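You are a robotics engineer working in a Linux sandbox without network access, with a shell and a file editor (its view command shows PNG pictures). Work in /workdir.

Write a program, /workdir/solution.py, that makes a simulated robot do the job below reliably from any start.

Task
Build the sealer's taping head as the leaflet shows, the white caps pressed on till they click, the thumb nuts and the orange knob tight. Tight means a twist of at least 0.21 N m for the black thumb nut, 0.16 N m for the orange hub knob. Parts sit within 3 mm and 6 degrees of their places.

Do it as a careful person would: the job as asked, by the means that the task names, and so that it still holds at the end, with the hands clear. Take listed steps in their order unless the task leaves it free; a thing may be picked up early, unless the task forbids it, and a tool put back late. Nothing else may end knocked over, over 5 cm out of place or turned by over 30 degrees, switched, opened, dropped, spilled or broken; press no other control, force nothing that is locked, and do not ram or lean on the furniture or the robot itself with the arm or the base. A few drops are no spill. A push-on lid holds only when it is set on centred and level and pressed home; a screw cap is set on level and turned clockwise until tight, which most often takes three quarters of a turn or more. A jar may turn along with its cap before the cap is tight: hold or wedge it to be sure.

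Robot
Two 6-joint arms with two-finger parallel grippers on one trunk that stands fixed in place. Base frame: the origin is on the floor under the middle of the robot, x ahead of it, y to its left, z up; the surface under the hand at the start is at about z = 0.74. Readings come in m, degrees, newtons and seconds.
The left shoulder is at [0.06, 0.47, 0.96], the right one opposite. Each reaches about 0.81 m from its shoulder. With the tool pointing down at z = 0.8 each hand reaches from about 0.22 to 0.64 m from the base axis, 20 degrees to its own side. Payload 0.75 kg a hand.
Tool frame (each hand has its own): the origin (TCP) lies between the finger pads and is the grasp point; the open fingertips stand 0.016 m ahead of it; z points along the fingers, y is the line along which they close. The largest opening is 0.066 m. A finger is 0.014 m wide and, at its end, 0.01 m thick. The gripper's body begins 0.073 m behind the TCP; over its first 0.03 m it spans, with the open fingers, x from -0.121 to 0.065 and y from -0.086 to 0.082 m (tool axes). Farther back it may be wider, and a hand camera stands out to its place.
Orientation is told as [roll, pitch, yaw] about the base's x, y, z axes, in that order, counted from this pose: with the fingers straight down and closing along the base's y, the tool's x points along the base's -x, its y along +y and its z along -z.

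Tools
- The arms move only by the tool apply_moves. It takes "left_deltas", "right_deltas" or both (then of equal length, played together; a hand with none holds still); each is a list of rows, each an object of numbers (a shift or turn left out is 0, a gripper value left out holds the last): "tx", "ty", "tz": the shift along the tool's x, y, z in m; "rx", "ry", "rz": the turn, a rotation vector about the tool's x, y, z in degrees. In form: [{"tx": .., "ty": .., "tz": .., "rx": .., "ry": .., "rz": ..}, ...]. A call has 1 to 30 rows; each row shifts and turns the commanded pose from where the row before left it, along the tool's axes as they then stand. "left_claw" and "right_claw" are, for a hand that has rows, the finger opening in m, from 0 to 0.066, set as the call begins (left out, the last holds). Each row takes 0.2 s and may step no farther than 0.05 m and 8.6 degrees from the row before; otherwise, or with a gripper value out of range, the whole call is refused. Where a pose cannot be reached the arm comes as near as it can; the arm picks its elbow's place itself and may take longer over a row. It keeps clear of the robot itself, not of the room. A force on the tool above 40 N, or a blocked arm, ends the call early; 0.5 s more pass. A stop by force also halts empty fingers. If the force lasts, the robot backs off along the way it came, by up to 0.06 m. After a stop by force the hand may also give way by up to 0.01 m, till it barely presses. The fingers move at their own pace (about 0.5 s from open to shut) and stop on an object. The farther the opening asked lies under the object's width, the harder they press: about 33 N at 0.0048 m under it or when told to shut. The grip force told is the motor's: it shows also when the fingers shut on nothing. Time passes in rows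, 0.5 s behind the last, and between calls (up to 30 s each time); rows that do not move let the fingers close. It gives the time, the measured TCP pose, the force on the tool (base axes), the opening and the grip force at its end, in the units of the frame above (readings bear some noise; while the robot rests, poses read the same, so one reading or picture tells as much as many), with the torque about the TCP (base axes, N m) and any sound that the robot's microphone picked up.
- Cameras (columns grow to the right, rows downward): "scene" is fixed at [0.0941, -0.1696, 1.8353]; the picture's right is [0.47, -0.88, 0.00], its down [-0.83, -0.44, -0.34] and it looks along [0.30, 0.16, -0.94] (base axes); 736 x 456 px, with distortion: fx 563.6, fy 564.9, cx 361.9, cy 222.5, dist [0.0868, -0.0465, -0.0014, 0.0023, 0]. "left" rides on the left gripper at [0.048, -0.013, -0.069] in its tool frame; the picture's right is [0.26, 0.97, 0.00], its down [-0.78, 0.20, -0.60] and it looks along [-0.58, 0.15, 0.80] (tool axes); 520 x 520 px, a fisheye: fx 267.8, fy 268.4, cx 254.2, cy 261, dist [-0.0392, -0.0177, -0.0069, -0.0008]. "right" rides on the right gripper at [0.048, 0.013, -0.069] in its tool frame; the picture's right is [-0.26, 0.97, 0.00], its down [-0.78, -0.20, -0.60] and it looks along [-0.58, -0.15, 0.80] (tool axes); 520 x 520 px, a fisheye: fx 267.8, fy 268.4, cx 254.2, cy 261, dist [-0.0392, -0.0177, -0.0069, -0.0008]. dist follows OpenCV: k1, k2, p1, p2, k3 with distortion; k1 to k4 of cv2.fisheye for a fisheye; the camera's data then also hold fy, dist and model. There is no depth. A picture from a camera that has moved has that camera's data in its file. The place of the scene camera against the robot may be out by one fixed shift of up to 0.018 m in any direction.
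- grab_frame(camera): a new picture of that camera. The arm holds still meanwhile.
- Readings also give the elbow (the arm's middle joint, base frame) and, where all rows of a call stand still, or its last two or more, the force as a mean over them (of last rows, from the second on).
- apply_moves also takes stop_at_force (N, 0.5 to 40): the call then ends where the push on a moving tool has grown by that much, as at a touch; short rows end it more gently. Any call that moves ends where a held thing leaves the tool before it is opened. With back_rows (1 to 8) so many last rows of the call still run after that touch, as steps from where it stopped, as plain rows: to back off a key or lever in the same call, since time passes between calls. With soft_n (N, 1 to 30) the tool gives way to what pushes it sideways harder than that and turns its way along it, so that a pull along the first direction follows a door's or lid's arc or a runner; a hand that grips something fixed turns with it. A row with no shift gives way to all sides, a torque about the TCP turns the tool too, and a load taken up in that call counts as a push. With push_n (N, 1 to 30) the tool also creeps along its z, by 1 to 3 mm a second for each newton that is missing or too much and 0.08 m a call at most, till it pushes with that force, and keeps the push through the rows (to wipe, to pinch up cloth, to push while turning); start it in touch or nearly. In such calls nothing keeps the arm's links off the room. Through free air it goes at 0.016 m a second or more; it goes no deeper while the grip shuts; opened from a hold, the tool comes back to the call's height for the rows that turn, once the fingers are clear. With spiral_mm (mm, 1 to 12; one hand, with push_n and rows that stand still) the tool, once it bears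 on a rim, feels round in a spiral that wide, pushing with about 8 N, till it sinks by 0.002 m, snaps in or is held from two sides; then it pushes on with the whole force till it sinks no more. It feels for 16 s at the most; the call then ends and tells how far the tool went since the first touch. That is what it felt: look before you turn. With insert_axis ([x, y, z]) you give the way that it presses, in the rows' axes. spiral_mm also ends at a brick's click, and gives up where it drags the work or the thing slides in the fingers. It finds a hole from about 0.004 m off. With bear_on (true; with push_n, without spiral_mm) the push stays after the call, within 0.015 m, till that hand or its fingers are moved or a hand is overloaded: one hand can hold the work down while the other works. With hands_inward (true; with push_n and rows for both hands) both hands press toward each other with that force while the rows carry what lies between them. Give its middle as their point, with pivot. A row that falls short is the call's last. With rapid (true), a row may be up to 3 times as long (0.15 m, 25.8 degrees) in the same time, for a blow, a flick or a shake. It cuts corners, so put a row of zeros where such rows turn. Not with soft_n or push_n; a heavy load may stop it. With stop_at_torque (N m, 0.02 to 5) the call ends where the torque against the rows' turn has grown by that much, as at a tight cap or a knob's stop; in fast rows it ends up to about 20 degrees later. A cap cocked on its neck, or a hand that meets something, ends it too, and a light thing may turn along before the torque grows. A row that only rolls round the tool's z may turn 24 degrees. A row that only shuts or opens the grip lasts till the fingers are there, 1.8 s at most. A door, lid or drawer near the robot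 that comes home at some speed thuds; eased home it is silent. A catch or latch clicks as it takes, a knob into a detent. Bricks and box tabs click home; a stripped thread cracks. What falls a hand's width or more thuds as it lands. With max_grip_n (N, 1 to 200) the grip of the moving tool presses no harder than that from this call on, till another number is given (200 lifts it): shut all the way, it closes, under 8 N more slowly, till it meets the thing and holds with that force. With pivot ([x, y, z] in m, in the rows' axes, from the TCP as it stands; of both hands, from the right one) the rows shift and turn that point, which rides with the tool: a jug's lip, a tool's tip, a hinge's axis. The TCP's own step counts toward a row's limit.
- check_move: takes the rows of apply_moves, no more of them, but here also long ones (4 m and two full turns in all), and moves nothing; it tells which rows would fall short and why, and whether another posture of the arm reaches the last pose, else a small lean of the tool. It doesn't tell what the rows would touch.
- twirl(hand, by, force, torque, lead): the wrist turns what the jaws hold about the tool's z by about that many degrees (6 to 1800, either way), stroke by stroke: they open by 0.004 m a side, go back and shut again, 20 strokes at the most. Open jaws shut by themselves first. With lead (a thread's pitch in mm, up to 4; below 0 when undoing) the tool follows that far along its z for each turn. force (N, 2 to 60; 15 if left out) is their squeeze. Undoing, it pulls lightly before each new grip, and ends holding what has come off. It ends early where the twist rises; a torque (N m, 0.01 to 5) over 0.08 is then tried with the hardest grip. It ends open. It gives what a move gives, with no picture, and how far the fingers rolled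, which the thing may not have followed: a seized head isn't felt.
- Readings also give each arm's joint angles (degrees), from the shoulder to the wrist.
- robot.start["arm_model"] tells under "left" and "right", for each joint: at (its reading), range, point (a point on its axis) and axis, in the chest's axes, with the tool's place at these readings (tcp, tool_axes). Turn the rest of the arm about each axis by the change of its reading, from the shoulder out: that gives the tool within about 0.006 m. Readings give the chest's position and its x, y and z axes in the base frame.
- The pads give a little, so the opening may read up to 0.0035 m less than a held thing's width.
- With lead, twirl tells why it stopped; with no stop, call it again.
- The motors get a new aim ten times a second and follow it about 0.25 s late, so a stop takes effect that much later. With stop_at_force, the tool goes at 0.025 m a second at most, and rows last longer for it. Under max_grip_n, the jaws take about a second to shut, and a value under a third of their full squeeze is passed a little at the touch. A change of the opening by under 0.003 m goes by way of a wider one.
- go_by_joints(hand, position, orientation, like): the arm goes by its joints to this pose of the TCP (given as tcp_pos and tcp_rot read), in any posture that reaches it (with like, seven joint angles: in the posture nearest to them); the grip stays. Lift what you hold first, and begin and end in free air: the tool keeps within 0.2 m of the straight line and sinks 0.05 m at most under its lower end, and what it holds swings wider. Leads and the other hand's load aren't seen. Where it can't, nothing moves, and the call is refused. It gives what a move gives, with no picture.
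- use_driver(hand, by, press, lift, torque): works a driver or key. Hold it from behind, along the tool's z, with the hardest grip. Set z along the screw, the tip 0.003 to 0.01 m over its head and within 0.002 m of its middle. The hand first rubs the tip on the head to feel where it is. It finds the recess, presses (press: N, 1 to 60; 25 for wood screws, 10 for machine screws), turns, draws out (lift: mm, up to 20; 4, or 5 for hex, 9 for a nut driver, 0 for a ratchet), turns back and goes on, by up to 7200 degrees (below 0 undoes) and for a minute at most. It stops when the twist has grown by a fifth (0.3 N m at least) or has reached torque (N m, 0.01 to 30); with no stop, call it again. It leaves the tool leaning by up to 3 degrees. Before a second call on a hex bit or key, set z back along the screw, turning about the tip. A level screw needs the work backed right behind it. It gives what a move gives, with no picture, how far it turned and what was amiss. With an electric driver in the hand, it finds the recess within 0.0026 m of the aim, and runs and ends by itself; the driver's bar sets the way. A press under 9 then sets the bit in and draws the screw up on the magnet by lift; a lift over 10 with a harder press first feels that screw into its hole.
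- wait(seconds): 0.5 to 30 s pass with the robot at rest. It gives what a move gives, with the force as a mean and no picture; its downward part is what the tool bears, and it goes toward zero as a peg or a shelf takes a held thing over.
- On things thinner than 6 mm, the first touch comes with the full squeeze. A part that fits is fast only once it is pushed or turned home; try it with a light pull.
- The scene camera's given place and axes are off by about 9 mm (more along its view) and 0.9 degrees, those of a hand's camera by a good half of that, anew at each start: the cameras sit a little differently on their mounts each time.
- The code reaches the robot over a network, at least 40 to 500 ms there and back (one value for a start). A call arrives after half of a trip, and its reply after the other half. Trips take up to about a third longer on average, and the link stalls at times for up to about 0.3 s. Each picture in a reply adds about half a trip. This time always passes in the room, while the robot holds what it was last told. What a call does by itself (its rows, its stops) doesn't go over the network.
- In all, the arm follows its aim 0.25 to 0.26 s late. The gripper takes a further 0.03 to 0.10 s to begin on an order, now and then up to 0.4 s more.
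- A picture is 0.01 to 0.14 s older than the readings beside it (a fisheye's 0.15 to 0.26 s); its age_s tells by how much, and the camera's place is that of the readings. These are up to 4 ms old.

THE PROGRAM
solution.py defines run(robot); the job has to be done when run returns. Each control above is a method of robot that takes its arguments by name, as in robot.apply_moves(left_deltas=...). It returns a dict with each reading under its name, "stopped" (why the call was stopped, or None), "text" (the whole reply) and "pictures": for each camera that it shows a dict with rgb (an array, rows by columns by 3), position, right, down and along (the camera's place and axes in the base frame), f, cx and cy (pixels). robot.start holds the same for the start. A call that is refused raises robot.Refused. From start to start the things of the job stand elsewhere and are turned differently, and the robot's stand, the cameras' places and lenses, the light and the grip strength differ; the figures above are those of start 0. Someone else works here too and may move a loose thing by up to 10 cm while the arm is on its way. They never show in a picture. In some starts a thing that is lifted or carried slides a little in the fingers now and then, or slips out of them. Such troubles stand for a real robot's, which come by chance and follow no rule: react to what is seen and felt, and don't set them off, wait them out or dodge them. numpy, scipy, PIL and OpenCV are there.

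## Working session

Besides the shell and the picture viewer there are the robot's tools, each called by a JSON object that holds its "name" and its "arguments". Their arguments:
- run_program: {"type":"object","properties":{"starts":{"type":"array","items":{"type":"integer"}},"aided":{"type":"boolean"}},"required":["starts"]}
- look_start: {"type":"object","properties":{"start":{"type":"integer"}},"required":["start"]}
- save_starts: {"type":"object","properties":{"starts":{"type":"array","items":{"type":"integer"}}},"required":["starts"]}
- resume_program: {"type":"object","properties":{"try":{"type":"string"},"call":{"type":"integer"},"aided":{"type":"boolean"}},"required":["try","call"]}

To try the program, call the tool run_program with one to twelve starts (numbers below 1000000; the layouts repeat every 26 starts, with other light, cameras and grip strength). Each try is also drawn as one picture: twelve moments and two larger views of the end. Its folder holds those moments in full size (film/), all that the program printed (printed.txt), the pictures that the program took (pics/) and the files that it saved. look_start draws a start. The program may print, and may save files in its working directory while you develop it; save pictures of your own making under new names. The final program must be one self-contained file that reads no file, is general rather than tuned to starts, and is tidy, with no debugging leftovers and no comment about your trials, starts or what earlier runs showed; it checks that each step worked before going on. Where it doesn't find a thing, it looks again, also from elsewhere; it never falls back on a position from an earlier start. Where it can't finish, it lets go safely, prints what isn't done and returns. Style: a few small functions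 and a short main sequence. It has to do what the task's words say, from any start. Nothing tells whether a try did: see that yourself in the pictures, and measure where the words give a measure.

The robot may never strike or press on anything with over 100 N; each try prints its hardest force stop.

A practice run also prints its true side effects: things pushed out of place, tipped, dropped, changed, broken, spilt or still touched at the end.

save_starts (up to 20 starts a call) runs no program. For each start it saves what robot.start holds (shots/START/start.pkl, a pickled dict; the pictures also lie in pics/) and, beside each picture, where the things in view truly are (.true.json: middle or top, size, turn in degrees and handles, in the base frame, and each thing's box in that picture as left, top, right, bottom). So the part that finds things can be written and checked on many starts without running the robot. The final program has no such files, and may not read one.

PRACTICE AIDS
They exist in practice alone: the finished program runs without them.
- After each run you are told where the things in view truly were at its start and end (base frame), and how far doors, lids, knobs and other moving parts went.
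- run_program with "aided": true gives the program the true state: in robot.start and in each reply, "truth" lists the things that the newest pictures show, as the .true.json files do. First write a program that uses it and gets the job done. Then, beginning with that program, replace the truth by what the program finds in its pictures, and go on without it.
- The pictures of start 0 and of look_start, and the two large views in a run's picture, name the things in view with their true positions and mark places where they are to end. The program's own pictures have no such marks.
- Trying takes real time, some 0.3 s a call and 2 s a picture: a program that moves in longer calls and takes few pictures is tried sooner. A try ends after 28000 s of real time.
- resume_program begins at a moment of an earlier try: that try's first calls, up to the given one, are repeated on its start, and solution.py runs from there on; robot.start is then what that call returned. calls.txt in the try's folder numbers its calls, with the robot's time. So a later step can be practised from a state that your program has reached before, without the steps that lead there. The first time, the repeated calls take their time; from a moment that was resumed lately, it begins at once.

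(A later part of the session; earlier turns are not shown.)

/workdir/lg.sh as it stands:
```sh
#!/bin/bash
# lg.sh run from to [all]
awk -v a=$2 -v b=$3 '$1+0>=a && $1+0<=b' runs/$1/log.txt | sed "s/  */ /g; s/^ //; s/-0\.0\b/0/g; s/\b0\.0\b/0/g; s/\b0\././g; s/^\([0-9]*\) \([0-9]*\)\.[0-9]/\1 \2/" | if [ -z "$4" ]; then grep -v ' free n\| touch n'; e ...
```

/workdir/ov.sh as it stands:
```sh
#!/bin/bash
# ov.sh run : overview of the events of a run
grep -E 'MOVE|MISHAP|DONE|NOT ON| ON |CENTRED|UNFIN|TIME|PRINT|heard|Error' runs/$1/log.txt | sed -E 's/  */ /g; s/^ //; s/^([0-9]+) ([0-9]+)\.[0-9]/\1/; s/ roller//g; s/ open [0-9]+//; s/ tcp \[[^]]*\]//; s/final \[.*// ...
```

```bash
cd /workdir; W=130 ./ov.sh 024_start41; cat tmp/sv.py tmp/zv.py; cat dev/log.py
```

```text
63 MOVE black arm(378 -103 772 t0L s0.46) r c0 0>0  | 88 DONE black arm
88 MOVE blue arm(458 33 773 t0L s0.46) r c0 -15>-15  | 113 DONE blue arm | 117 CENTRED 0 0.6
117 MOVE link(649 116 762 t0L s0.41) l c7 -20>-20 via [344 -44 740]
135 MOVE link(347 -46 744 t0L s0.35) r c2 -10>-10  | 170 DONE link
170 MOVE red(638 -693 765 t0L s0.72) r c0 15>15  | 204 DONE red
204 MOVE black(630 -520 775 t0L s0.70) r c0 -5>-5  | 371 DONE black
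371 MOVE cap(349 -528 746 t0L s0.47) r c0 0>0  | 406 ON cap | 414 heard: snap | 416 DONE cap
416 MOVE cap(375 -293 746 t0L s0.46) r c1 -10>-10  | 437 ON cap | 445 heard: snap | 447 DONE cap | 476 CENTRED 0 0.8
476 MOVE white(511 -675 767 t0L s0.50) r c0 -0>0  | 509 DONE white
509 MOVE brass(803 -465 766 t0L s0.66) r c13 50>50  | 521 MISHAP the brass slipped out of the fingers < send < heave < travel < go < aim_at
533 MOVE brass(814 -471 766 t0L s0.66) r c17 55>55  | 567 DONE brass
567 MOVE white(441 -713 767 t0L s0.47) r c0 0>0  | 593 DONE white
593 MOVE tube(595 -152 770 t0L s0.47) r c0 15>15  | 628 DONE tube
628 MOVE tube(404 -342 770 t0L s0.40) r c0 -0>0  | 653 DONE tube
653 MOVE tube(661 -435 780 t0L s0.43) r c0 10>10  | 677 DONE tube
677 MOVE cover(648 212 775 t0L s0.58) l c4 -35>-35 via [368 24 740]
695 MOVE roll(627 -59 764 t0L s0.51) r c8 50>50 via [420 -740 740] | 707 MISHAP the roll slipped out of the fingers < send < heave < travel < go < put_down
718 MOVE nut(602 -193 748 t17 s0.38) r c4 15>-5 via [420 -740 740]
735 MOVE cover(368 24 757 t0L s0.63) r c0 -10>-10  | 763 DONE cover
763 MOVE nut(354 -383 748 t0L s0.55) r c0 15>15  | 811 ON nut | 898 DONE nut
898 MOVE nut(421 -741 748 t0L s0.26) r c0 -0>0 
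903 MOVE nut(427 -737 749 t0L s0.26) r c0 -0>0  | 928 ON nut | 1014 DONE nut
1014 MOVE nut(370 -229 748 t0L s0.53) r c2 -10>-10  | 1023 heard: pop | 1073 ON nut | 1152 DONE nut
1152 MOVE hub(607 -319 772 t0L s0.37) r c0 15>15  | 1176 DONE hub
1176 MOVE roll(662 -80 764 t0L s0.50) r c14 50>50  | 1213 DONE roll
1213 MOVE knob(468 -524 760 t0L s0.42) r c0 10>10  | 1244 ON knob | 1335 DONE knob | 1344 MISHAP something is in the way of the fingers < reach_for < centre_swings | 1355 MISHAP something is in the way of the fingers < reach_for < centre_swings | 1366 MISHAP something is in the way of the fingers < reach_for < centre_swings | 1418 NOT CENTRED -0 0.0 | 1418 PRINT The taping head is built, but its swing arms are not in the middle of their travel. 
from dv import *
def snaps(run):
    f=open(f'/workdir/runs/{run}/snaps.pkl','rb'); o=[]
    while True:
        try: o.append(pickle.load(f))
        except EOFError: return o
def vload(run,n,T=None):
    d=pickle.load(open(f'/workdir/runs/{run}/v{n:04d}.pkl','rb')); p=dict(d['pic']); p['rgb']=cv2.imdecode(p['rgb'],1); v=View(p,d['gain']); v.T=d['T']; v.n=n; v.q=d['q']; v.mount=d['mount']; v.gap=d['gap']; v.side=d['side']
    blank_hand(v,v.T@inv(d['mount']),d['gap'])
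    if T is not None: v.T=T
    return v
def mk(e):
    t=Thing(e[0],e[1])
    if len(e)>2: t.loose=e[2]
    if len(e)>3: t.level=e[3]
    return t
def state(run,n):
    S=[s for s in snaps(run) if s['views'][-1][0]==n]
    if not S: return vload(run,n),[],[]
    s=S[-1]; sc=[mk(e) for e in s['scene']]; return vload(run,n,s['views'][-1][1]),sc,[sc[k] for x in S for k in x["ks"]]
if __name__=='__main__':
    ims=[]; run=sys.argv[1]; k=float(sys.argv[2])
    for a in sys.argv[3:]:
        if 'start' in a: run=a; continue
        v,sc,th=state(run,int(a.rstrip('r'))); im=overlay(v,[] if a[-1]=='r' else th,sc,k,False).copy(); cv2.putText(im,a,(5,20),0,.6,(255,255,0),2); ims.append(im)
    import os; os.system('rm -f /workdir/tmp/m0.png'); sheet(ims,min(len(ims),int(1600/(520*k))))
"""zv.py RUN width n... : crops round the fitted things (n + 'r': raw)"""
from sv import *
ims=[]; run=sys.argv[1]; w=float(sys.argv[2])
for a in sys.argv[3:]:
    if 'start' in a: run=a; continue
    v,sc,th=state(run,int(a.rstrip('r'))); t=[x for x in th if x.kind not in('plate',)][0]
    im=zoomed(v,t,None if a[-1]=='r' else sc,w,400).copy(); cv2.putText(im,a,(5,20),0,.6,(255,255,0),2); ims.append(im)
import os; os.system('rm -f /workdir/tmp/m0.png'); sheet(ims,min(len(ims),4))
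import pickle,time,traceback,builtins,sys
np.set_printoptions(precision=1,suppress=True,linewidth=220)
class Dev: calls=0; t=0; snaps=[]; f=None; bench=None; view=None; depth=0; part=0; limit=7000
def L(*a):
    Dev.f=Dev.f or open('log.txt','w'); builtins.print('%4d %6.1f'%(Dev.calls,Dev.t),*a,file=Dev.f,flush=True)
def wrap(owner,name,before=None,after=None):
    get=(lambda: globals()[name]) if owner is None else (lambda: getattr(owner,name)); old=get()
    def new(*a,**k):
        s=before(*a,**k) if before else None
        r=old(*a,**k)
        if after: after(r,s,*a,**k)
        return r
    globals().__setitem__(name,new) if owner is None else setattr(owner,name,new)
STD=('time:','left_','right_','chest','left joints','right joints','stops so far','truth')
def f1(a): return '['+' '.join('%.1f'%x for x in np.ravel(a))+']'
def f2(a): return '['+' '.join('%.2f'%x for x in np.ravel(a))+']'
def P6(T): return f1(T[:3,3])+f1(spin_of(T[:3,:3]))
def FT(arm): return 'F'+f1(arm.readings[arm.side+'_force'])+' T'+f2(arm.readings[arm.side+'_torque'])
def _call(r,s,arm,name,**k):
    Dev.calls+=1; R=arm.readings; Dev.t=R['time']
    odd=[l for l in R['text'].split('\n') if l and not l.startswith(STD)] if name!='grab_frame' else []
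    opt=' '.join('%s=%s'%(a,np.round(b,3) if not isinstance(b,str) else b) for a,b in k.items() if 'deltas' not in a and a!='insert_axis')
    if name!='grab_frame' and (odd or R['stopped'] or 'push' in opt or 'claw=0.0 ' in opt+' '): L('  call',opt,'gap %.1f'%arm.gap,'grip',R[arm.side+'_finger_force'],FT(arm),' | '.join(odd).replace('; the commanded pose is now the measured one','').replace(' (the readings are from after the stop)',''))
    if odd and not getattr(Dev,'keys',0) and 'sound' in ' '.join(odd): Dev.keys=1; L('KEYS',list(R))
    if R['stopped']: L('  .',[l for l in R['text'].split('\n') if l.startswith('stops so far')])
wrap(Arm,'call',after=_call)
def _look(v,s,arm):
    v.n=Dev.calls; v.side=arm.side; v.gap=arm.gap; v.mount=arm.model.mount; p=dict(arm.readings['pictures'][arm.side]); p['rgb']=cv2.imencode('.jpg',p['rgb'],[1,95,cv2.IMWRITE_JPEG_SAMPLING_FACTOR,cv2.IMWRITE_JPEG_SAMPLING_FACTOR_444])[1]
    pickle.dump(dict(pic=p,T=v.T,side=arm.side,gap=arm.gap,mount=v.mount,q=v.q,gain=v.gain,truth=arm.readings.get('truth')),open('v%04d.pkl'%v.n,'wb'))
wrap(Arm,'look',after=_look)
def _fol(r,s,arm,path,free=True,**k):
    T=path[-1]; p=arm.grip[:3,3] if arm.held else (0,0,0); e=put(arm.tool,p)-put(T,p)
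    L('   %s %s n%d to %s miss %s%s %s'%(arm.side[0],'free' if free else 'touch',len(path),f1(put(T,p)),f1(e),f1(spin_of(arm.tool[:3,:3]@T[:3,:3].T)),FT(arm)))
    pickle.dump(dict(n=Dev.calls,t=Dev.t,side=arm.side,free=free,held=arm.held and arm.held.kind,q0=s[0],aim0=s[1],bias0=s[2],target=arm.joints(np.array(path)),q=arm.q,aim=arm.aim,sent=Dev.sent,k=k,way=arm.landing[0],ok=r),open('moves.pkl','ab'))
wrap(Arm,'follow',lambda arm,*a,**k:(arm.q,arm.aim,arm.bias.copy()),_fol)
wrap(Arm,'send',lambda arm,aims,*a,**k:setattr(Dev,'sent',np.array(aims)))
def snap(tag,views,things,T0,scene):
    pickle.dump(dict(tag=tag,views=[(v.n,v.T) for v in views],ks=[scene.index(t) for t in things if t in scene],T0=T0,scene=[(t.kind,t.T,t.loose) for t in scene]),open('snaps.pkl','ab'))
def _ft0(things,*a,**k): Dev.depth+=1; return things[0].T
def _ft(r,T0,things,views,scene,spread,a=None,b=None,**kw):
    Dev.depth-=1
    if Dev.depth: return
    thing=things[0]; frame=a if isinstance(a,np.ndarray) else b
    F=pose(thing.centre) if frame is None else frame; d=inv(F)@thing.T@inv(T0)@F; s=support(things,views[-1:],scene)
    L('  fit',thing.kind,'v%d'%views[-1].n,'moved',P6(d),'sup %.2f/%d'%s,'at',f1(thing.centre),'yaw %.1f'%yaw_of(thing.T) if 'arm' in thing.kind else ''); snap('fit' if scene else 'grip',views,things,T0,scene or Dev.bench.scene)
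wrap(None,'fit_things',_ft0,_ft); wrap(None,'search_fit',_ft0,_ft)
def _fc(r,T0,view,things,scene,spread,reach):
    if Dev.depth: return
    p=put(view.T,(0,0,120)); d=view.T@inv(T0); L('  cam v%d'%view.n,'moved',f1(put(d,p)-p)+f2(spin_of(d[:3,:3])),'sup',*['%.2f/%d'%support([t],[view],scene) for t in things]); snap('cam',[view],things,T0,scene)
wrap(None,'fit_camera',lambda v,*a:v.T,_fc)
def describe(t): return '%s(%.0f %.0f %.0f t%.0f%s s%.2f)'%(t.kind,*t.centre,np.degrees(np.arccos(np.clip(t.T[2,2],-1,1))),'L' if t.level else '',t.support)
def _in(*a,**k): Dev.depth+=1; return time.process_time(),list(Dev.bench.scene) if Dev.bench else []
def _ts(r,s,views,scene,*a):
    Dev.depth-=1; L('stock %.0fs'%(time.process_time()-s[0]),len(scene),' '.join(describe(t) for t in scene if t not in s[1]))
    pickle.dump(dict(views=[(v.n,v.T) for v in views],scene=[(t.kind,t.T,t.loose,t.level) for t in scene],before=[(t.kind,t.T,t.loose,t.level) for t in s[1]],on_table=r),open('stock%04d.pkl'%Dev.calls,'wb'))
wrap(None,'take_stock',_in,_ts)
def _out(*a,**k): Dev.depth-=1
wrap(None,'first_sight_of_plate',_in,_out)
def tiltof(T): return np.degrees(np.arccos(np.clip(-T[2,2],-1,1)))*(1 if T[2,0]<=0 else -1)
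def _pm(b,m,seat):
    if m.arm is None: return L('MOVE none',describe(m.thing))
    L('MOVE',describe(m.thing),m.arm.side,'cost %.1f open %.0f tilt %.0f>%.0f'%(m.cost,m.opening,tiltof(m.source@m.grasp),tiltof(m.target@m.grasp)),'tcp',f1(m.grasp[:3,3]),'final' if m.final else 'via',f1(m.target[:3,3]))
wrap(None,'carry_out',_pm)
def note(name,owner=None): wrap(owner,name,lambda *a,**k:L(' '+name.upper()))
for n in('drag','put_down','aim_at','lower','recover','set_aside','examine','tighten','press_home','centre_swings','reach_for','stand_back'): note(n)
for n in('search_near','search_all'): note(n,Bench)
def _mi(self,*a): Exception.__init__(self,*a); L('MISHAP',*a,'<',' < '.join(f.name for f in traceback.extract_stack()[-2:-9:-1] if f.name!='new'))
Mishap.__init__=_mi
wrap(None,'examine',after=lambda r,s,b,seat,*a:L('DONE' if seat.done else 'ON' if seat.part in b.scene else 'NOT ON',seat.kind))
for n in('slip_on','start_thread'): wrap(None,n,lambda arm,seat,ab,w,n=n:L(' '+n.upper(),w,f1(on_seat(seat,arm))),lambda r,s,arm,seat,ab,w:L('  ->',r,f1(on_seat(seat,arm)),FT(arm)))
wrap(None,'lower',after=lambda r,s,arm,seat,d:L('  lowered',f1(on_seat(seat,arm)),'for %.0f'%d,FT(arm)))
wrap(None,'turn_once',after=lambda r,s,arm,seat,tools,force=None,**k:L('  stroke n%d'%len(tools),force,'->',r))
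wrap(None,'line_up',after=lambda r,s,arm,T,tol,*a:L('  lined',tol,f1((arm.tool@arm.grip-T@arm.grip)[:3,3])))
wrap(None,'centre_swings',after=lambda r,s,b:L('CENTRED' if r else 'NOT CENTRED',*['%.1f'%x.yaw_of(x.part.T) for x in b.stages[0]]))
wrap(Arm,'push',after=lambda r,s,arm,*a,**k:L('  pushed to',f1((arm.tool@arm.grip)[:3,3] if arm.held else arm.tool[:3,3]),FT(arm)))
def _nm(r,t,*a):
    if time.process_time()-t>10: L('  planned in %.0fs'%(time.process_time()-t))
wrap(None,'next_move',lambda *a:time.process_time(),_nm)
def _fp(b,seat):
    save_state(b)
    if Dev.t>Dev.limit: raise KeyboardInterrupt
wrap(None,'fit_part',_fp)
def _cap(arm,*a,**k):
    if Dev.t>Dev.limit+300: raise KeyboardInterrupt
wrap(Arm,'call',_cap)
def print(*a): L('PRINT',*a,traceback.format_exc() if sys.exc_info()[0] else ''); builtins.print(*a)
def _bi(b,robot): Dev.bench=b
wrap(Bench,'__init__',_bi)
def save_state(bench,extra=None):
    keep=[(a.robot,a.readings) for a in bench.arms]
    for a in bench.arms: a.robot=a.readings=None
    import io; f=io.BytesIO(); f.write(pickle.dumps(plain((bench,extra)))); open('state%04d.pkl'%Dev.calls,'wb').write(f.getvalue())
    for a,k in zip(bench.arms,keep): a.robot,a.readings=k
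def plain(o,memo=None):
    memo={} if memo is None else memo
    if id(o) in memo: return memo[id(o)]
    if type(o).__name__ in('Bench','Arm','Model','Thing','Seat'):
        d=memo[id(o)]={'__cls':type(o).__name__}; d.update({k:plain(v,memo) for k,v in o.__dict__.items()}); return d
    if isinstance(o,(list,tuple)): return type(o)(plain(x,memo) for x in o)
    if isinstance(o,dict): return {k:plain(v,memo) for k,v in o.items()}
    return o
def unplain(o,memo=None):
    memo={} if memo is None else memo
    if id(o) in memo: return memo[id(o)]
    if isinstance(o,dict) and '__cls' in o:
        x=memo[id(o)]=object.__new__(globals()[o['__cls']]); x.__dict__.update({k:unplain(v,memo) for k,v in o.items() if k!='__cls'}); return x
    if isinstance(o,(list,tuple)): return type(o)(unplain(x,memo) for x in o)
    if isinstance(o,dict): return {k:unplain(v,memo) for k,v in o.items()}
    return o
def load_state(path,robot):
    bench,extra=unplain(pickle.load(open(path,'rb'))); R=dict(robot.start); Dev.bench=bench; Dev.calls=int(path[-8:-4])
    for a in bench.arms: a.robot,a.readings=robot,R
    return bench,extra
```

```bash
cd /workdir; W=220 ./lg.sh 024_start51 920 936 all; echo; W=220 ./lg.sh 024_start41 1012 1030 all; grep -l "heard: pop" runs/*/log.txt; grep -h "heard:" runs/0[12]*/log.txt | sed 's/.*heard: //' | sort | uniq -c
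```

```text
920 2218 r free n2 to [517.7 -233.4 867.0] miss [-2.0 -.4 -5.0][-.1 .4 .3] F[-.8 -.8 -6.2] T[.14 -.23 -.04]
921 2222 r free n13 to [482.2 -252.1 920.0] miss [.2 .7 -1.5][-.1 0 0] F[8.1 4.7 -4.1] T[.20 -.24 -.01]
922 2222 cam v922 moved [0 -.4 -.9][.13 -.14 .09] sup .48/292 .62/167
922 2222 fit nut v922 moved [0 .3 -1.4][-.2 0 0] sup .47/104 at [517.9 -234.0 826.4] 
922 2222 DONE nut
922 2222 MOVE nut(365 -136 748 t0L s0.57) right cost 2.5 open 45 tilt -20>-20 tcp [-5.2 3.0 23.6] final [441.0 -87.6 820.0]
924 2230 r free n25 to [360.1 -133.0 843.4] miss [.6 1.0 2.4][.5 .3 -.1] F[1.1 .8 4.5] T[-.29 .15 -.12]
925 2230 fit nut v925 moved [-.5 .3 -.2][0 0 0] sup .45/71 at [364.9 -135.7 747.9] 
926 2233 r free n4 to [359.7 -132.7 785.1] miss [.9 .9 .2][.4 -.1 .1] F[1.0 2.1 3.2] T[-.24 .09 -.08]
927 2233 fit nut v927 moved [0 0 -.3][0 0 0] sup .34/64 at [364.9 -135.7 747.6] 
928 2235 r touch n3 to [360.1 -132.2 774.3] miss [.4 .2 .6][.1 -.1 0] F[2.1 2.4 3.7] T[-.27 .11 -.14]
929 2237 r touch n3 to [359.7 -132.7 763.3] miss [-.8 -1.3 .2][-.2 .2 -.2] F[-.1 -1.3 3.8] T[-.28 .10 -.08]
930 2238 r free n1 to [359.7 -132.7 763.5] miss [-.2 -.1 .1][-.1 -.2 .1] F[-1.4 -1.6 3.5] T[-.20 .10 -.12]
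931 2239 call right_claw=0 max_grip_n=200 gap 26.8 grip 32.9 F[-2.1 -3.3 3.7] T[-.15 .01 -.01] 
931 2239 AIM_AT
932 2244 call gap 26.5 grip 32.9 F[-8.0 -9.1 .6] T[-.07 .00 -.06] heard: pop
932 2244 r free n15 to [441.0 -87.6 853.7] miss [-2.2 -2.3 -3.5][-.5 .3 .1] F[-8.0 -9.1 .6] T[-.07 .00 -.06]
933 2244 fit nut v933 moved [-.6 .2 4.3][-.2 -13.6 -.2] sup .22/79 at [436.9 -88.6 854.0] 
933 2244 cam v933 moved [-.3 -.9 -1.0][.15 -.17 .16] sup .47/56 .66/225
934 2249 r free n14 to [441.0 -87.6 839.7] miss [-1.0 .2 1.1][.1 0 -.3] F[7.0 10.4 -3.6] T[-.20 .12 -.16]
935 2249 fit nut v935 moved [-.5 .1 .6][0 .8 0] sup .23/78 at [439.1 -86.3 847.8] 
935 2249 cam v935 moved [.1 .4 -.4][-.07 -.15 -.06] sup .51/138 .64/237
936 2251 r touch n2 to [441.0 -87.6 831.7] miss [-1.1 -1.0 -.9][0 .4 .3] F[-5.2 -6.7 1.0] T[-.26 .00 -.16]
936 2251 START_THREAD 0 [-1.1 -1.0 10.8]

1012 2479 r free n2 to [516.5 -334.6 867.1] miss [-2.4 -.7 -4.8][-.2 .7 0] F[-.5 -.3 -5.9] T[.10 -.21 -.05]
1013 2484 r free n16 to [478.8 -344.7 920.0] miss [.3 -.3 -1.6][-.1 .1 0] F[11.8 3.3 .4] T[.03 .25 .02]
1014 2484 cam v1014 moved [1.6 .3 -.5][-.14 .17 .08] sup .46/182 .65/242
1014 2484 fit nut v1014 moved [.2 .5 .5][-.2 -.2 0] sup .40/104 at [517.6 -333.0 828.4] 
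1014 2484 DONE nut
1014 2484 MOVE nut(370 -229 748 t0L s0.53) right cost 2.6 open 45 tilt -10>-10 tcp [-2.0 3.5 22.5] final [439.9 -187.4 820.0]
1016 2493 r free n25 to [368.1 -225.5 843.1] miss [.6 1.9 .8][.6 -.2 .1] F[1.9 1.2 3.8] T[-.12 .18 -.04]
1017 2493 fit nut v1017 moved [0 .1 -.1][0 0 0] sup .41/60 at [370.2 -228.9 748.0] 
1018 2496 r free n4 to [368.2 -225.4 785.0] miss [.5 .9 .4][.1 .1 .1] F[1.8 .7 4.4] T[-.16 .17 -.03]
1019 2496 fit nut v1019 moved [0 0 -.2][0 0 0] sup .21/37 at [370.2 -228.9 747.9] 
1020 2498 r touch n3 to [368.4 -224.9 774.0] miss [.5 -.1 .4][-.1 -.1 -.5] F[-.4 -.1 4.3] T[-.10 .13 -.05]
1021 2500 r touch n3 to [368.2 -225.4 762.5] miss [0 -.2 -.8][-.3 .2 -.3] F[-.1 0 4.4] T[-.15 .13 -.07]
1022 2501 call right_claw=0 max_grip_n=200 gap 26.3 grip 29.9 F[3.9 3.2 6.7] T[-.22 .20 -.07] 
1022 2501 AIM_AT
1023 2508 call gap 26.6 grip 30.4 F[-11.5 -6.5 -1.4] T[.09 -.26 .01] heard: pop
1024 2510 r free n29 to [439.9 -187.4 853.7] miss [-2.5 -.1 -1.3][-.1 -.2 .4] F[-9.2 -6.1 -1.0] T[.08 -.23 .04]
1025 2510 fit nut v1025 moved [-1.3 .4 3.1][-.2 -.1 0] sup .26/75 at [438.2 -186.9 857.2] 
1025 2510 cam v1025 moved [.4 .1 -1.0][-.07 -.09 .04] sup .43/303 .48/283
1026 2513 r free n2 to [439.9 -187.4 839.7] miss [2.3 2.7 1.4][.4 -.4 .1] F[-7.1 -4.8 2.1] T[-.19 .11 .02]
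1027 2513 fit nut v1027 moved [-.4 0 1.0][0 -.9 0] sup .29/79 at [442.7 -184.7 848.1] 
1027 2513 cam v1027 moved [-.3 -.3 0][-.02 -.02 .00] sup .42/297 .48/292
1028 2515 r touch n2 to [439.9 -187.4 831.7] miss [.3 .5 2.8][.2 -.3 0] F[.5 .8 3.1] T[-.05 -.06 .01]
1028 2515 START_THREAD 0 [.3 .5 14.5]
1028 2515 lined .8 [.3 .5 2.8]
1029 2516 r touch n1 to [440.2 -186.9 832.5] miss [-.9 -.7 -1.8][-.1 .1 .1] F[2.7 2.7 4.4] T[-.19 .15 .06]
1030 2517 r touch n1 to [440.9 -186.4 830.5] miss [-.5 -.6 -.5][-.1 .2 -.1] F[-12.0 -7.8 1.3] T[.03 -.19 .06]
runs/016_start17/log.txt
runs/024_start41/log.txt
runs/024_start51/log.txt
      2 pop
      1 pop | stopped in row 7 (left hand): the force on the tool passed its limit at 40 N
     33 snap
      1 thud
      1 thud, thud', 'stops so far: 1, the hardest at 43 N']
```

```bash
cd /workdir; cat src/h_arm.py src/d_hand.py
```

```text
# ---------------------------------------------------------------- moving an arm

def friction(side, q):
    """By how much each joint comes to rest beyond its aim after moving up (first row) and after moving down."""
    places, _, tool = links_of(side, q)
    wrist, tip = (length((p - SHOULDER[side])[:2]) / 100 for p in (places[3], tool[:3, 3]))
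    return np.array([(-.14, .21 * wrist - .7, -.1, -.2, -.12, -.2), (.14, .25 * wrist + .32 * tip - .23, .68, .2, .33, .2)])


def stretch(side, T):
    """From the shoulder to the wrist."""
    return put(T, (0, 0, -HAND)) - SHOULDER[side]


def within_reach(side, T, reach=595):
    """The pose, drawn level toward the shoulder if the arm would stretch beyond the reach for it."""
    wrist = stretch(side, T)
    excess = length(wrist[:2]) - np.sqrt(reach ** 2 - wrist[2] ** 2)
    return pose((*-max(excess, 0) * unit(wrist[:2]), 0)) @ T


def between(a, b, step):
    """Poses on the straight way from a to b, at most step mm or step / 5 degrees apart."""
    shift, twist = (b - a)[:3, 3], spin_of(b[:3, :3] @ a[:3, :3].T)
    parts = np.linspace(0, 1, int(max(length(shift), 5 * length(twist)) / step) + 2)[1:, None]
    return poses(a[:3, 3] + parts * shift, spin(parts * twist) @ a[:3, :3])


class Arm:
    """An arm with its hand and camera. It is told true poses and makes up for its errors and its joints' friction."""
    LEAST_STEP = np.array((.03, .12, .05, .05, .05, .05))

    def __init__(self, robot, side, readings):
        self.robot, self.side, self.readings, self.clicks = robot, side, readings, 0
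        view = View(robot.start['pictures'][side])
        self.gain, self.told_mount = view.gain, inv(self.read) @ view.T
        self.model, self.fix = Model(side, true_mount(view, self.told_mount, self.gap)), np.eye(4)
        self.held, self.grip, self.source, self.bad_poses = None, None, None, []
        self.aim, self.bias, self.landing, self.stop = self.q, np.zeros((2, 6)), None, None
        self.home = pose((300, 560 * np.sign(SHOULDER[side][1]), 1020), DOWN)

    @property
    def read(self):
        return pose(1000 * np.array(self.readings[self.side + '_tcp_pos']),
                    turn('xyz', self.readings[self.side + '_tcp_rot']) @ DOWN)

    @property
    def gap(self):
        return 1000 * self.readings[self.side + '_finger_gap']

    @property
    def upthrust(self):
        return self.readings[self.side + '_force'][2]

    @property
    def twist(self):
        return self.readings[self.side + '_torque'][2]

    @property
    def q(self):
        return joints_of(self.side, self.read)

    @property
    def tool(self):
        return self.fix @ self.model.tool(self.q)

    def joints(self, T):
        return self.model.joints(inv(self.fix) @ T)

    def grips(self, kind):
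        return -6.5 < self.gap - HOLDS[kind].width < 4.5

    def call(self, name, **arguments):
        try:
            self.readings.update(getattr(self.robot, name)(**arguments))
        except self.robot.Refused as refusal:
            raise Mishap(f'the robot refused a move: {refusal}') from refusal
        self.clicks += any(line.startswith('heard') and 'snap' in line for line in self.readings['text'].splitlines())

    def look(self):
        self.call('grab_frame', camera=self.side)
        view = View(self.readings['pictures'][self.side], self.gain)
        self.gain, view.q = view.gain, joints_of(self.side, view.T @ inv(self.told_mount))
        view.T = self.fix @ self.model.tool(view.q) @ self.model.mount
        blank_hand(view, view.T @ inv(self.model.mount), self.gap)
        return view

    def check_grip(self, view):
        """Measures how the held thing sits between the fingers; tells whether it is seen there."""
        thing, tool = self.held, view.T @ inv(self.model.mount)
        thing.T, pads = tool @ self.grip, tool @ pose((PAD_X, 0, 8))
        slips = [pose((x, 0, z), turn('y', angle)) for x, z in ((0, 0), (3, 0), (-3, 0), (0, -4), (0, 4), (0, 9))
                 for angle in (0, 6, -6, 14, -14)]
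        blank_hand(view, tool, self.gap, only_front=True)
        thing.support = search_fit([thing], [view], [], (1.5, .5, 1.5, 1, 3, 2), pads, slips[1:], doubt=.8)
        blank_hand(view, tool, self.gap)
        if thing.support > .17:
            self.grip = inv(tool) @ thing.T
        return thing.support > .12

    def jump(self, aim, **options):
        """Has the motors aim at these joint angles, whatever they aimed at before."""
        self.aim, T = aim, tool_of(self.side, aim)
        angles = Rotation.from_matrix(T[:3, :3] @ DOWN).as_euler('xyz', degrees=True)
        self.call('go_by_joints', hand=self.side, position=list(T[:3, 3] / 1000), orientation=list(angles), **options)

    def relax(self):
        """Has the motors aim at where the arm is."""
        with suppress(Mishap):
            self.jump(self.q - friction(self.side, self.q).mean(0), like=self.readings[self.side + '_joint angles'])

    def send(self, aims, still, gap=None, **options):
        """Has the motors aim at one set of joint angles after the other; gives what stopped them, if anything."""
        rows, claw = [], {} if gap is None else {self.side + '_claw': float(np.clip(gap, 0, 66)) / 1000}
        for aim in aims:
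            last, path = tool_of(self.side, self.aim), between(*tool_of(self.side, np.array((self.aim, aim))), 41)
            for T in path:
                step, last, self.aim = inv(last) @ T, T, aim
                rows.append(dict(zip(('tx', 'ty', 'tz', 'rx', 'ry', 'rz'), (*step[:3, 3] / 1000, *spin_of(step[:3, :3])))))
        rows += [{}] * still
        for first in range(0, len(rows), 30):
            try:
                self.call('apply_moves', **{self.side + '_deltas': rows[first:first + 30]}, **claw, **options)
                stop = self.readings['stopped'] or ('a place is out of reach' if 'out of reach' in self.readings['text'] else None)
            except Mishap as refusal:
                stop = str(refusal)
            if stop or 'push_n' in options:
                self.relax()
            if self.held and gap is None and not self.grips(self.held.kind):
                raise Mishap(f'the {self.held.kind} slipped out of the fingers')
            if stop:
                return stop
        return None

    def follow(self, path, free=True, still=3, **options):
        """Goes through the poses. In free air it learns from where it ends; in touch it tells whether it got there."""
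        last, aims, way = self.q, [self.aim], np.full(6, -1)
        postures = self.joints(np.array(path))
        if postures[:, 2].min() < min(26, last[2] - 1) or abs(postures[:, 5]).max() > 176:
            raise Mishap('a place is out of reach')
        for q in postures:
            moves = abs(q - last) > self.LEAST_STEP
            lag, way = np.where(q > last, *friction(self.side, q) + self.bias), np.where(moves, q < last, way)
            if moves[1] and (last - lag - aims[-1])[1] * np.sign(q - last)[1] > 1:
                aims.append(np.where(np.arange(6) == 1, last - lag, aims[-1]))
            aims.append(np.where(moves, q - lag, aims[-1]))
            last = np.where(moves, q, last)
        stop = self.stop = self.send(aims[1:], still, **options)
        self.landing = way, self.q - last
        if free and not stop and still and abs(self.upthrust) > 16:
            stop = 'the hand is held up'
            self.relax()
        if free and stop:
            raise Mishap(stop)
        if free and still:
            self.learn()
        return not stop

    def learn(self):
        """Takes how the last move landed to heart, unless the hand bears on something."""
        way, miss = self.landing
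        if -11 < self.upthrust < 7.5:
            self.bias += .6 * (way == np.arange(2)[:, None]) * np.clip(miss, -1, 1)
            self.aim, self.bias = self.aim + self.bias.mean(0), self.bias - self.bias.mean(0)

    def slide(self, T, step=12, **options):
        return self.follow(between(self.tool, T, step), **options)

    def rise(self, height):
        self.slide(within_reach(self.side, raised(self.tool, height)))

    def heave(self):
        """Coaxes up a load that is nearly too much for the shoulder: the elbow rocks it while the shoulder draws it in."""
        start, height = self.q, self.tool[2, 3] + 45
        for _ in range(12):
            if burden(self.side, self.q, Thing(self.held.kind, self.tool @ self.grip)) < 12.6:
                break
            lean, bend = (self.q - start)[1:3] + (-1, (self.tool[2, 3] - height) / 5)
            self.send([start + (0, lean - 3.3, bend + swing, 0, -lean - bend - swing, 0) for swing in (0, -3.5, 0, 3.5) * 6 + (0,)], 1)

    def descend(self, T):
        """Comes down to a pose in short, slow moves; tells whether the way was free."""
        for stage in between(self.tool, T, 14):
            if not self.slide(stage, 5, free=False, still=2) or (self.tool - stage)[2, 3] > (3 if self.upthrust > 7.5 else 7):
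                return False
            self.learn()
        return True

    def settle(self, T, tolerance, points=((0, 0, 0),), tries=3):
        """Corrects the pose till the points, which ride with the tool, are within the tolerance; the height may be a little off."""
        for _ in range(tries):
            goal = raised(T, np.clip((self.tool - T)[2, 3], -2, 2.5))
            miss, twist = put(self.tool, points) - put(goal, points), spin_of(self.tool[:3, :3] @ T[:3, :3].T)
            if length(miss).max() < tolerance and length(twist) < .5 + tolerance / 2:
                break
            self.slide(pose((0, 0, (goal - T)[2, 3] * (abs(miss[:, 2]).max() < tolerance))) @ T)

    def push(self, force):
        """Bears straight down, in steps and without wandering sideways, till the force is reached or something clicks."""
        start, T, clicks = self.tool, self.tool, self.clicks
        for _ in range(12):
            if self.clicks > clicks or self.upthrust > force or (start - self.tool)[2, 3] > 13:
                break
            T = pose((*.7 * (start - self.tool)[:2, 3], -np.clip((force - self.upthrust) / 2.5, 2, 4.5))) @ T
            if not self.follow([T], free=False, still=1):
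                break

    def is_held_down(self):
        """Pulls up lightly; tells whether something holds the hand."""
        start = self.tool
        for height in range(4, 21, 4):
            self.follow([raised(start, height)], free=False, still=2)
            if self.upthrust < -12 or (self.tool - start)[2, 3] > 7:
                break
        return self.upthrust < -12

    def feel_for_post(self, width):
        """Feels round in a spiral till what is held sinks."""
        self.send([], 2, push_n=8, spiral_mm=width, insert_axis=[-float(v) for v in self.read[2, :3]])

    def outline(self, gap):
        """The points of the hand and of what it holds, in tool axes."""
        held = [put(self.grip, self.held.shape.skin[::7])] if self.held else []
        return np.vstack([BODY, finger_points(gap), finger_points(self.gap), *held])

    def travel(self, T, terrain, gap=None):
        """Goes to a pose: straight up, over all that stands in the way, and straight down."""
        if self.held and self.held.kind in WEIGHTS:
            self.heave()
        start, end = self.tool, within_reach(self.side, T)
        ends = self.joints(np.array((start, end)))
        path = self.fix @ self.model.tool(np.linspace(*ends, 60))
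        height = (path[:, 2, 3] + terrain.lift(path, self.outline(gap or self.gap))).max()
        path[:, 2, 3] = np.maximum(path[:, 2, 3], height)
        corners = [start, *(within_reach(self.side, P, 580) for P in path), end]
        across, strides = [corners[1]], 0
        for a, b in zip(corners[1:-2], corners[2:-1]):
            strides += max(length((b - a)[:3, 3]) / 30, length(spin_of(b[:3, :3] @ a[:3, :3].T)) / 6)
            if strides > .8 or b is corners[-2]:
                across, strides = across + [b], 0
        up, down = ([within_reach(self.side, P, max(length(stretch(self.side, E)) + 2, 580))
                     for P in between(raised(E, top[2, 3] - E[2, 3]), E, 18)] for E, top in ((start, path[0]), (end, path[-1])))
        if gap is not None and len(up) > 1:
            self.follow([*up[-2::-1], across[0]], still=0)
            up = []
        self.follow([*up[-2::-1], across[0], *across, across[-1], *down], still=5, gap=gap)

    def set_gap(self, gap, **options):
        self.send([], 2, gap, **options)

    def grasp(self, kind, force=200):
        """Shuts the fingers and makes sure that they hold a thing of this kind."""
        opening = self.gap
        self.set_gap(0, max_grip_n=force)
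        if not self.grips(kind):
            self.set_gap(opening)
            raise Mishap(f'the fingers missed the {kind}')

    def let_go(self):
        self.held.T = self.tool @ self.grip
        self.set_gap(max(HOLDS[self.held.kind].width, self.gap) + 2 * SIDE_ROOM[0])
        self.held = None


# ---------------------------------------------------------------- the hand, in tool axes

def line(a, b, n):
    return np.linspace(a, b, n, dtype=float)


def cage(*levels):
    """Points on the edges of a tapering box, whose levels are (z, x from, x to, y from, y to)."""
    rings = np.array([[(x0, y0, z), (x1, y0, z), (x1, y1, z), (x0, y1, z)] for z, x0, x1, y0, y1 in levels], float)
    return np.vstack([line(rings, np.roll(rings, 1, 1), 5).reshape(-1, 3), line(rings[1:], rings[:-1], 5).reshape(-1, 3)])


FINGER = [cage((16.3, -1.5, 8.5, 0, 1.5), (-35, -19, 19, 4.5, 23)),
          cage((-35, -19, 19, 4.5, 23), (-42, -22, 27, 5, 25), (-54, -26, 28, 6, 27), (-73, -26, 22, 6, 27))]
FINGER_EDGES = [line((-2.3, .2, 13.9), (-22.6, 5.55, -45), 30), line((8.9, 2.2, 14.2), (18.5, 22, -32.4), 30),
                line((.5, 0, 16.3), (6.5, 0, 16.3), 5)]


def both_fingers(points, gap):
    return [(points + (0, gap / 2, 0)) * (1, side, 1) for side in (1, -1)]


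def finger_edges(eye, gap):
    """Points on the outline of the open fingers, with outward normals."""
    points, normals = [], []
    for edge in FINGER_EDGES:
        for run, inner in zip(both_fingers(edge, gap), both_fingers(np.array((2, 5, -12)), gap)):
            normal = unit(np.cross(run - eye, run[-1] - run[0]))
            points.append(run)
            normals.append(normal * np.sign(((run - inner) * normal).sum(1))[:, None])
    return np.vstack(points), np.vstack(normals)


def true_mount(view, told, gap):
    """The camera's true pose on the tool, found from where it sees the open fingers."""
    view.T, black = told, COLOURS['black'][view.code]
    points, normals = finger_edges(view.eye, gap)
    shift, steps = np.zeros(3), np.indices((11, 11, 11)).reshape(3, -1).T - 5
    for size in (3, 1):
        shifts = shift + size * steps
        inside, outside = (view.at(black, view.pixels(points + side * size * normals - shifts[:, None]))
                           for side in (-.7, .7))
        shift = shifts[np.argsort((outside - inside).mean(1))[:5]].mean(0)
    start = pose(shift) @ told

    def look(motion, span):
        view.T = inv(motion) @ start
        points, normals = finger_edges(view.eye, gap)
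        found = trace(view, points, normals, np.full(len(points), 'black'), np.full(len(points), True), span)
        return found._replace(points=put(motion, points))

    return inv(align(look, pose(start[:3, 3]), (5, 5, 5, .2, .2, .2), 10)[0]) @ start


def blank_hand(view, tool, gap, only_front=False):
    """Masks the fingers in a view; only their front faces hide what is held between them."""
    parts = [part[part[:, 0] > 8] if only_front else part for part in FINGER]
    view.blank([put(tool, points) for part in parts for points in both_fingers(part, gap)], 3)
```

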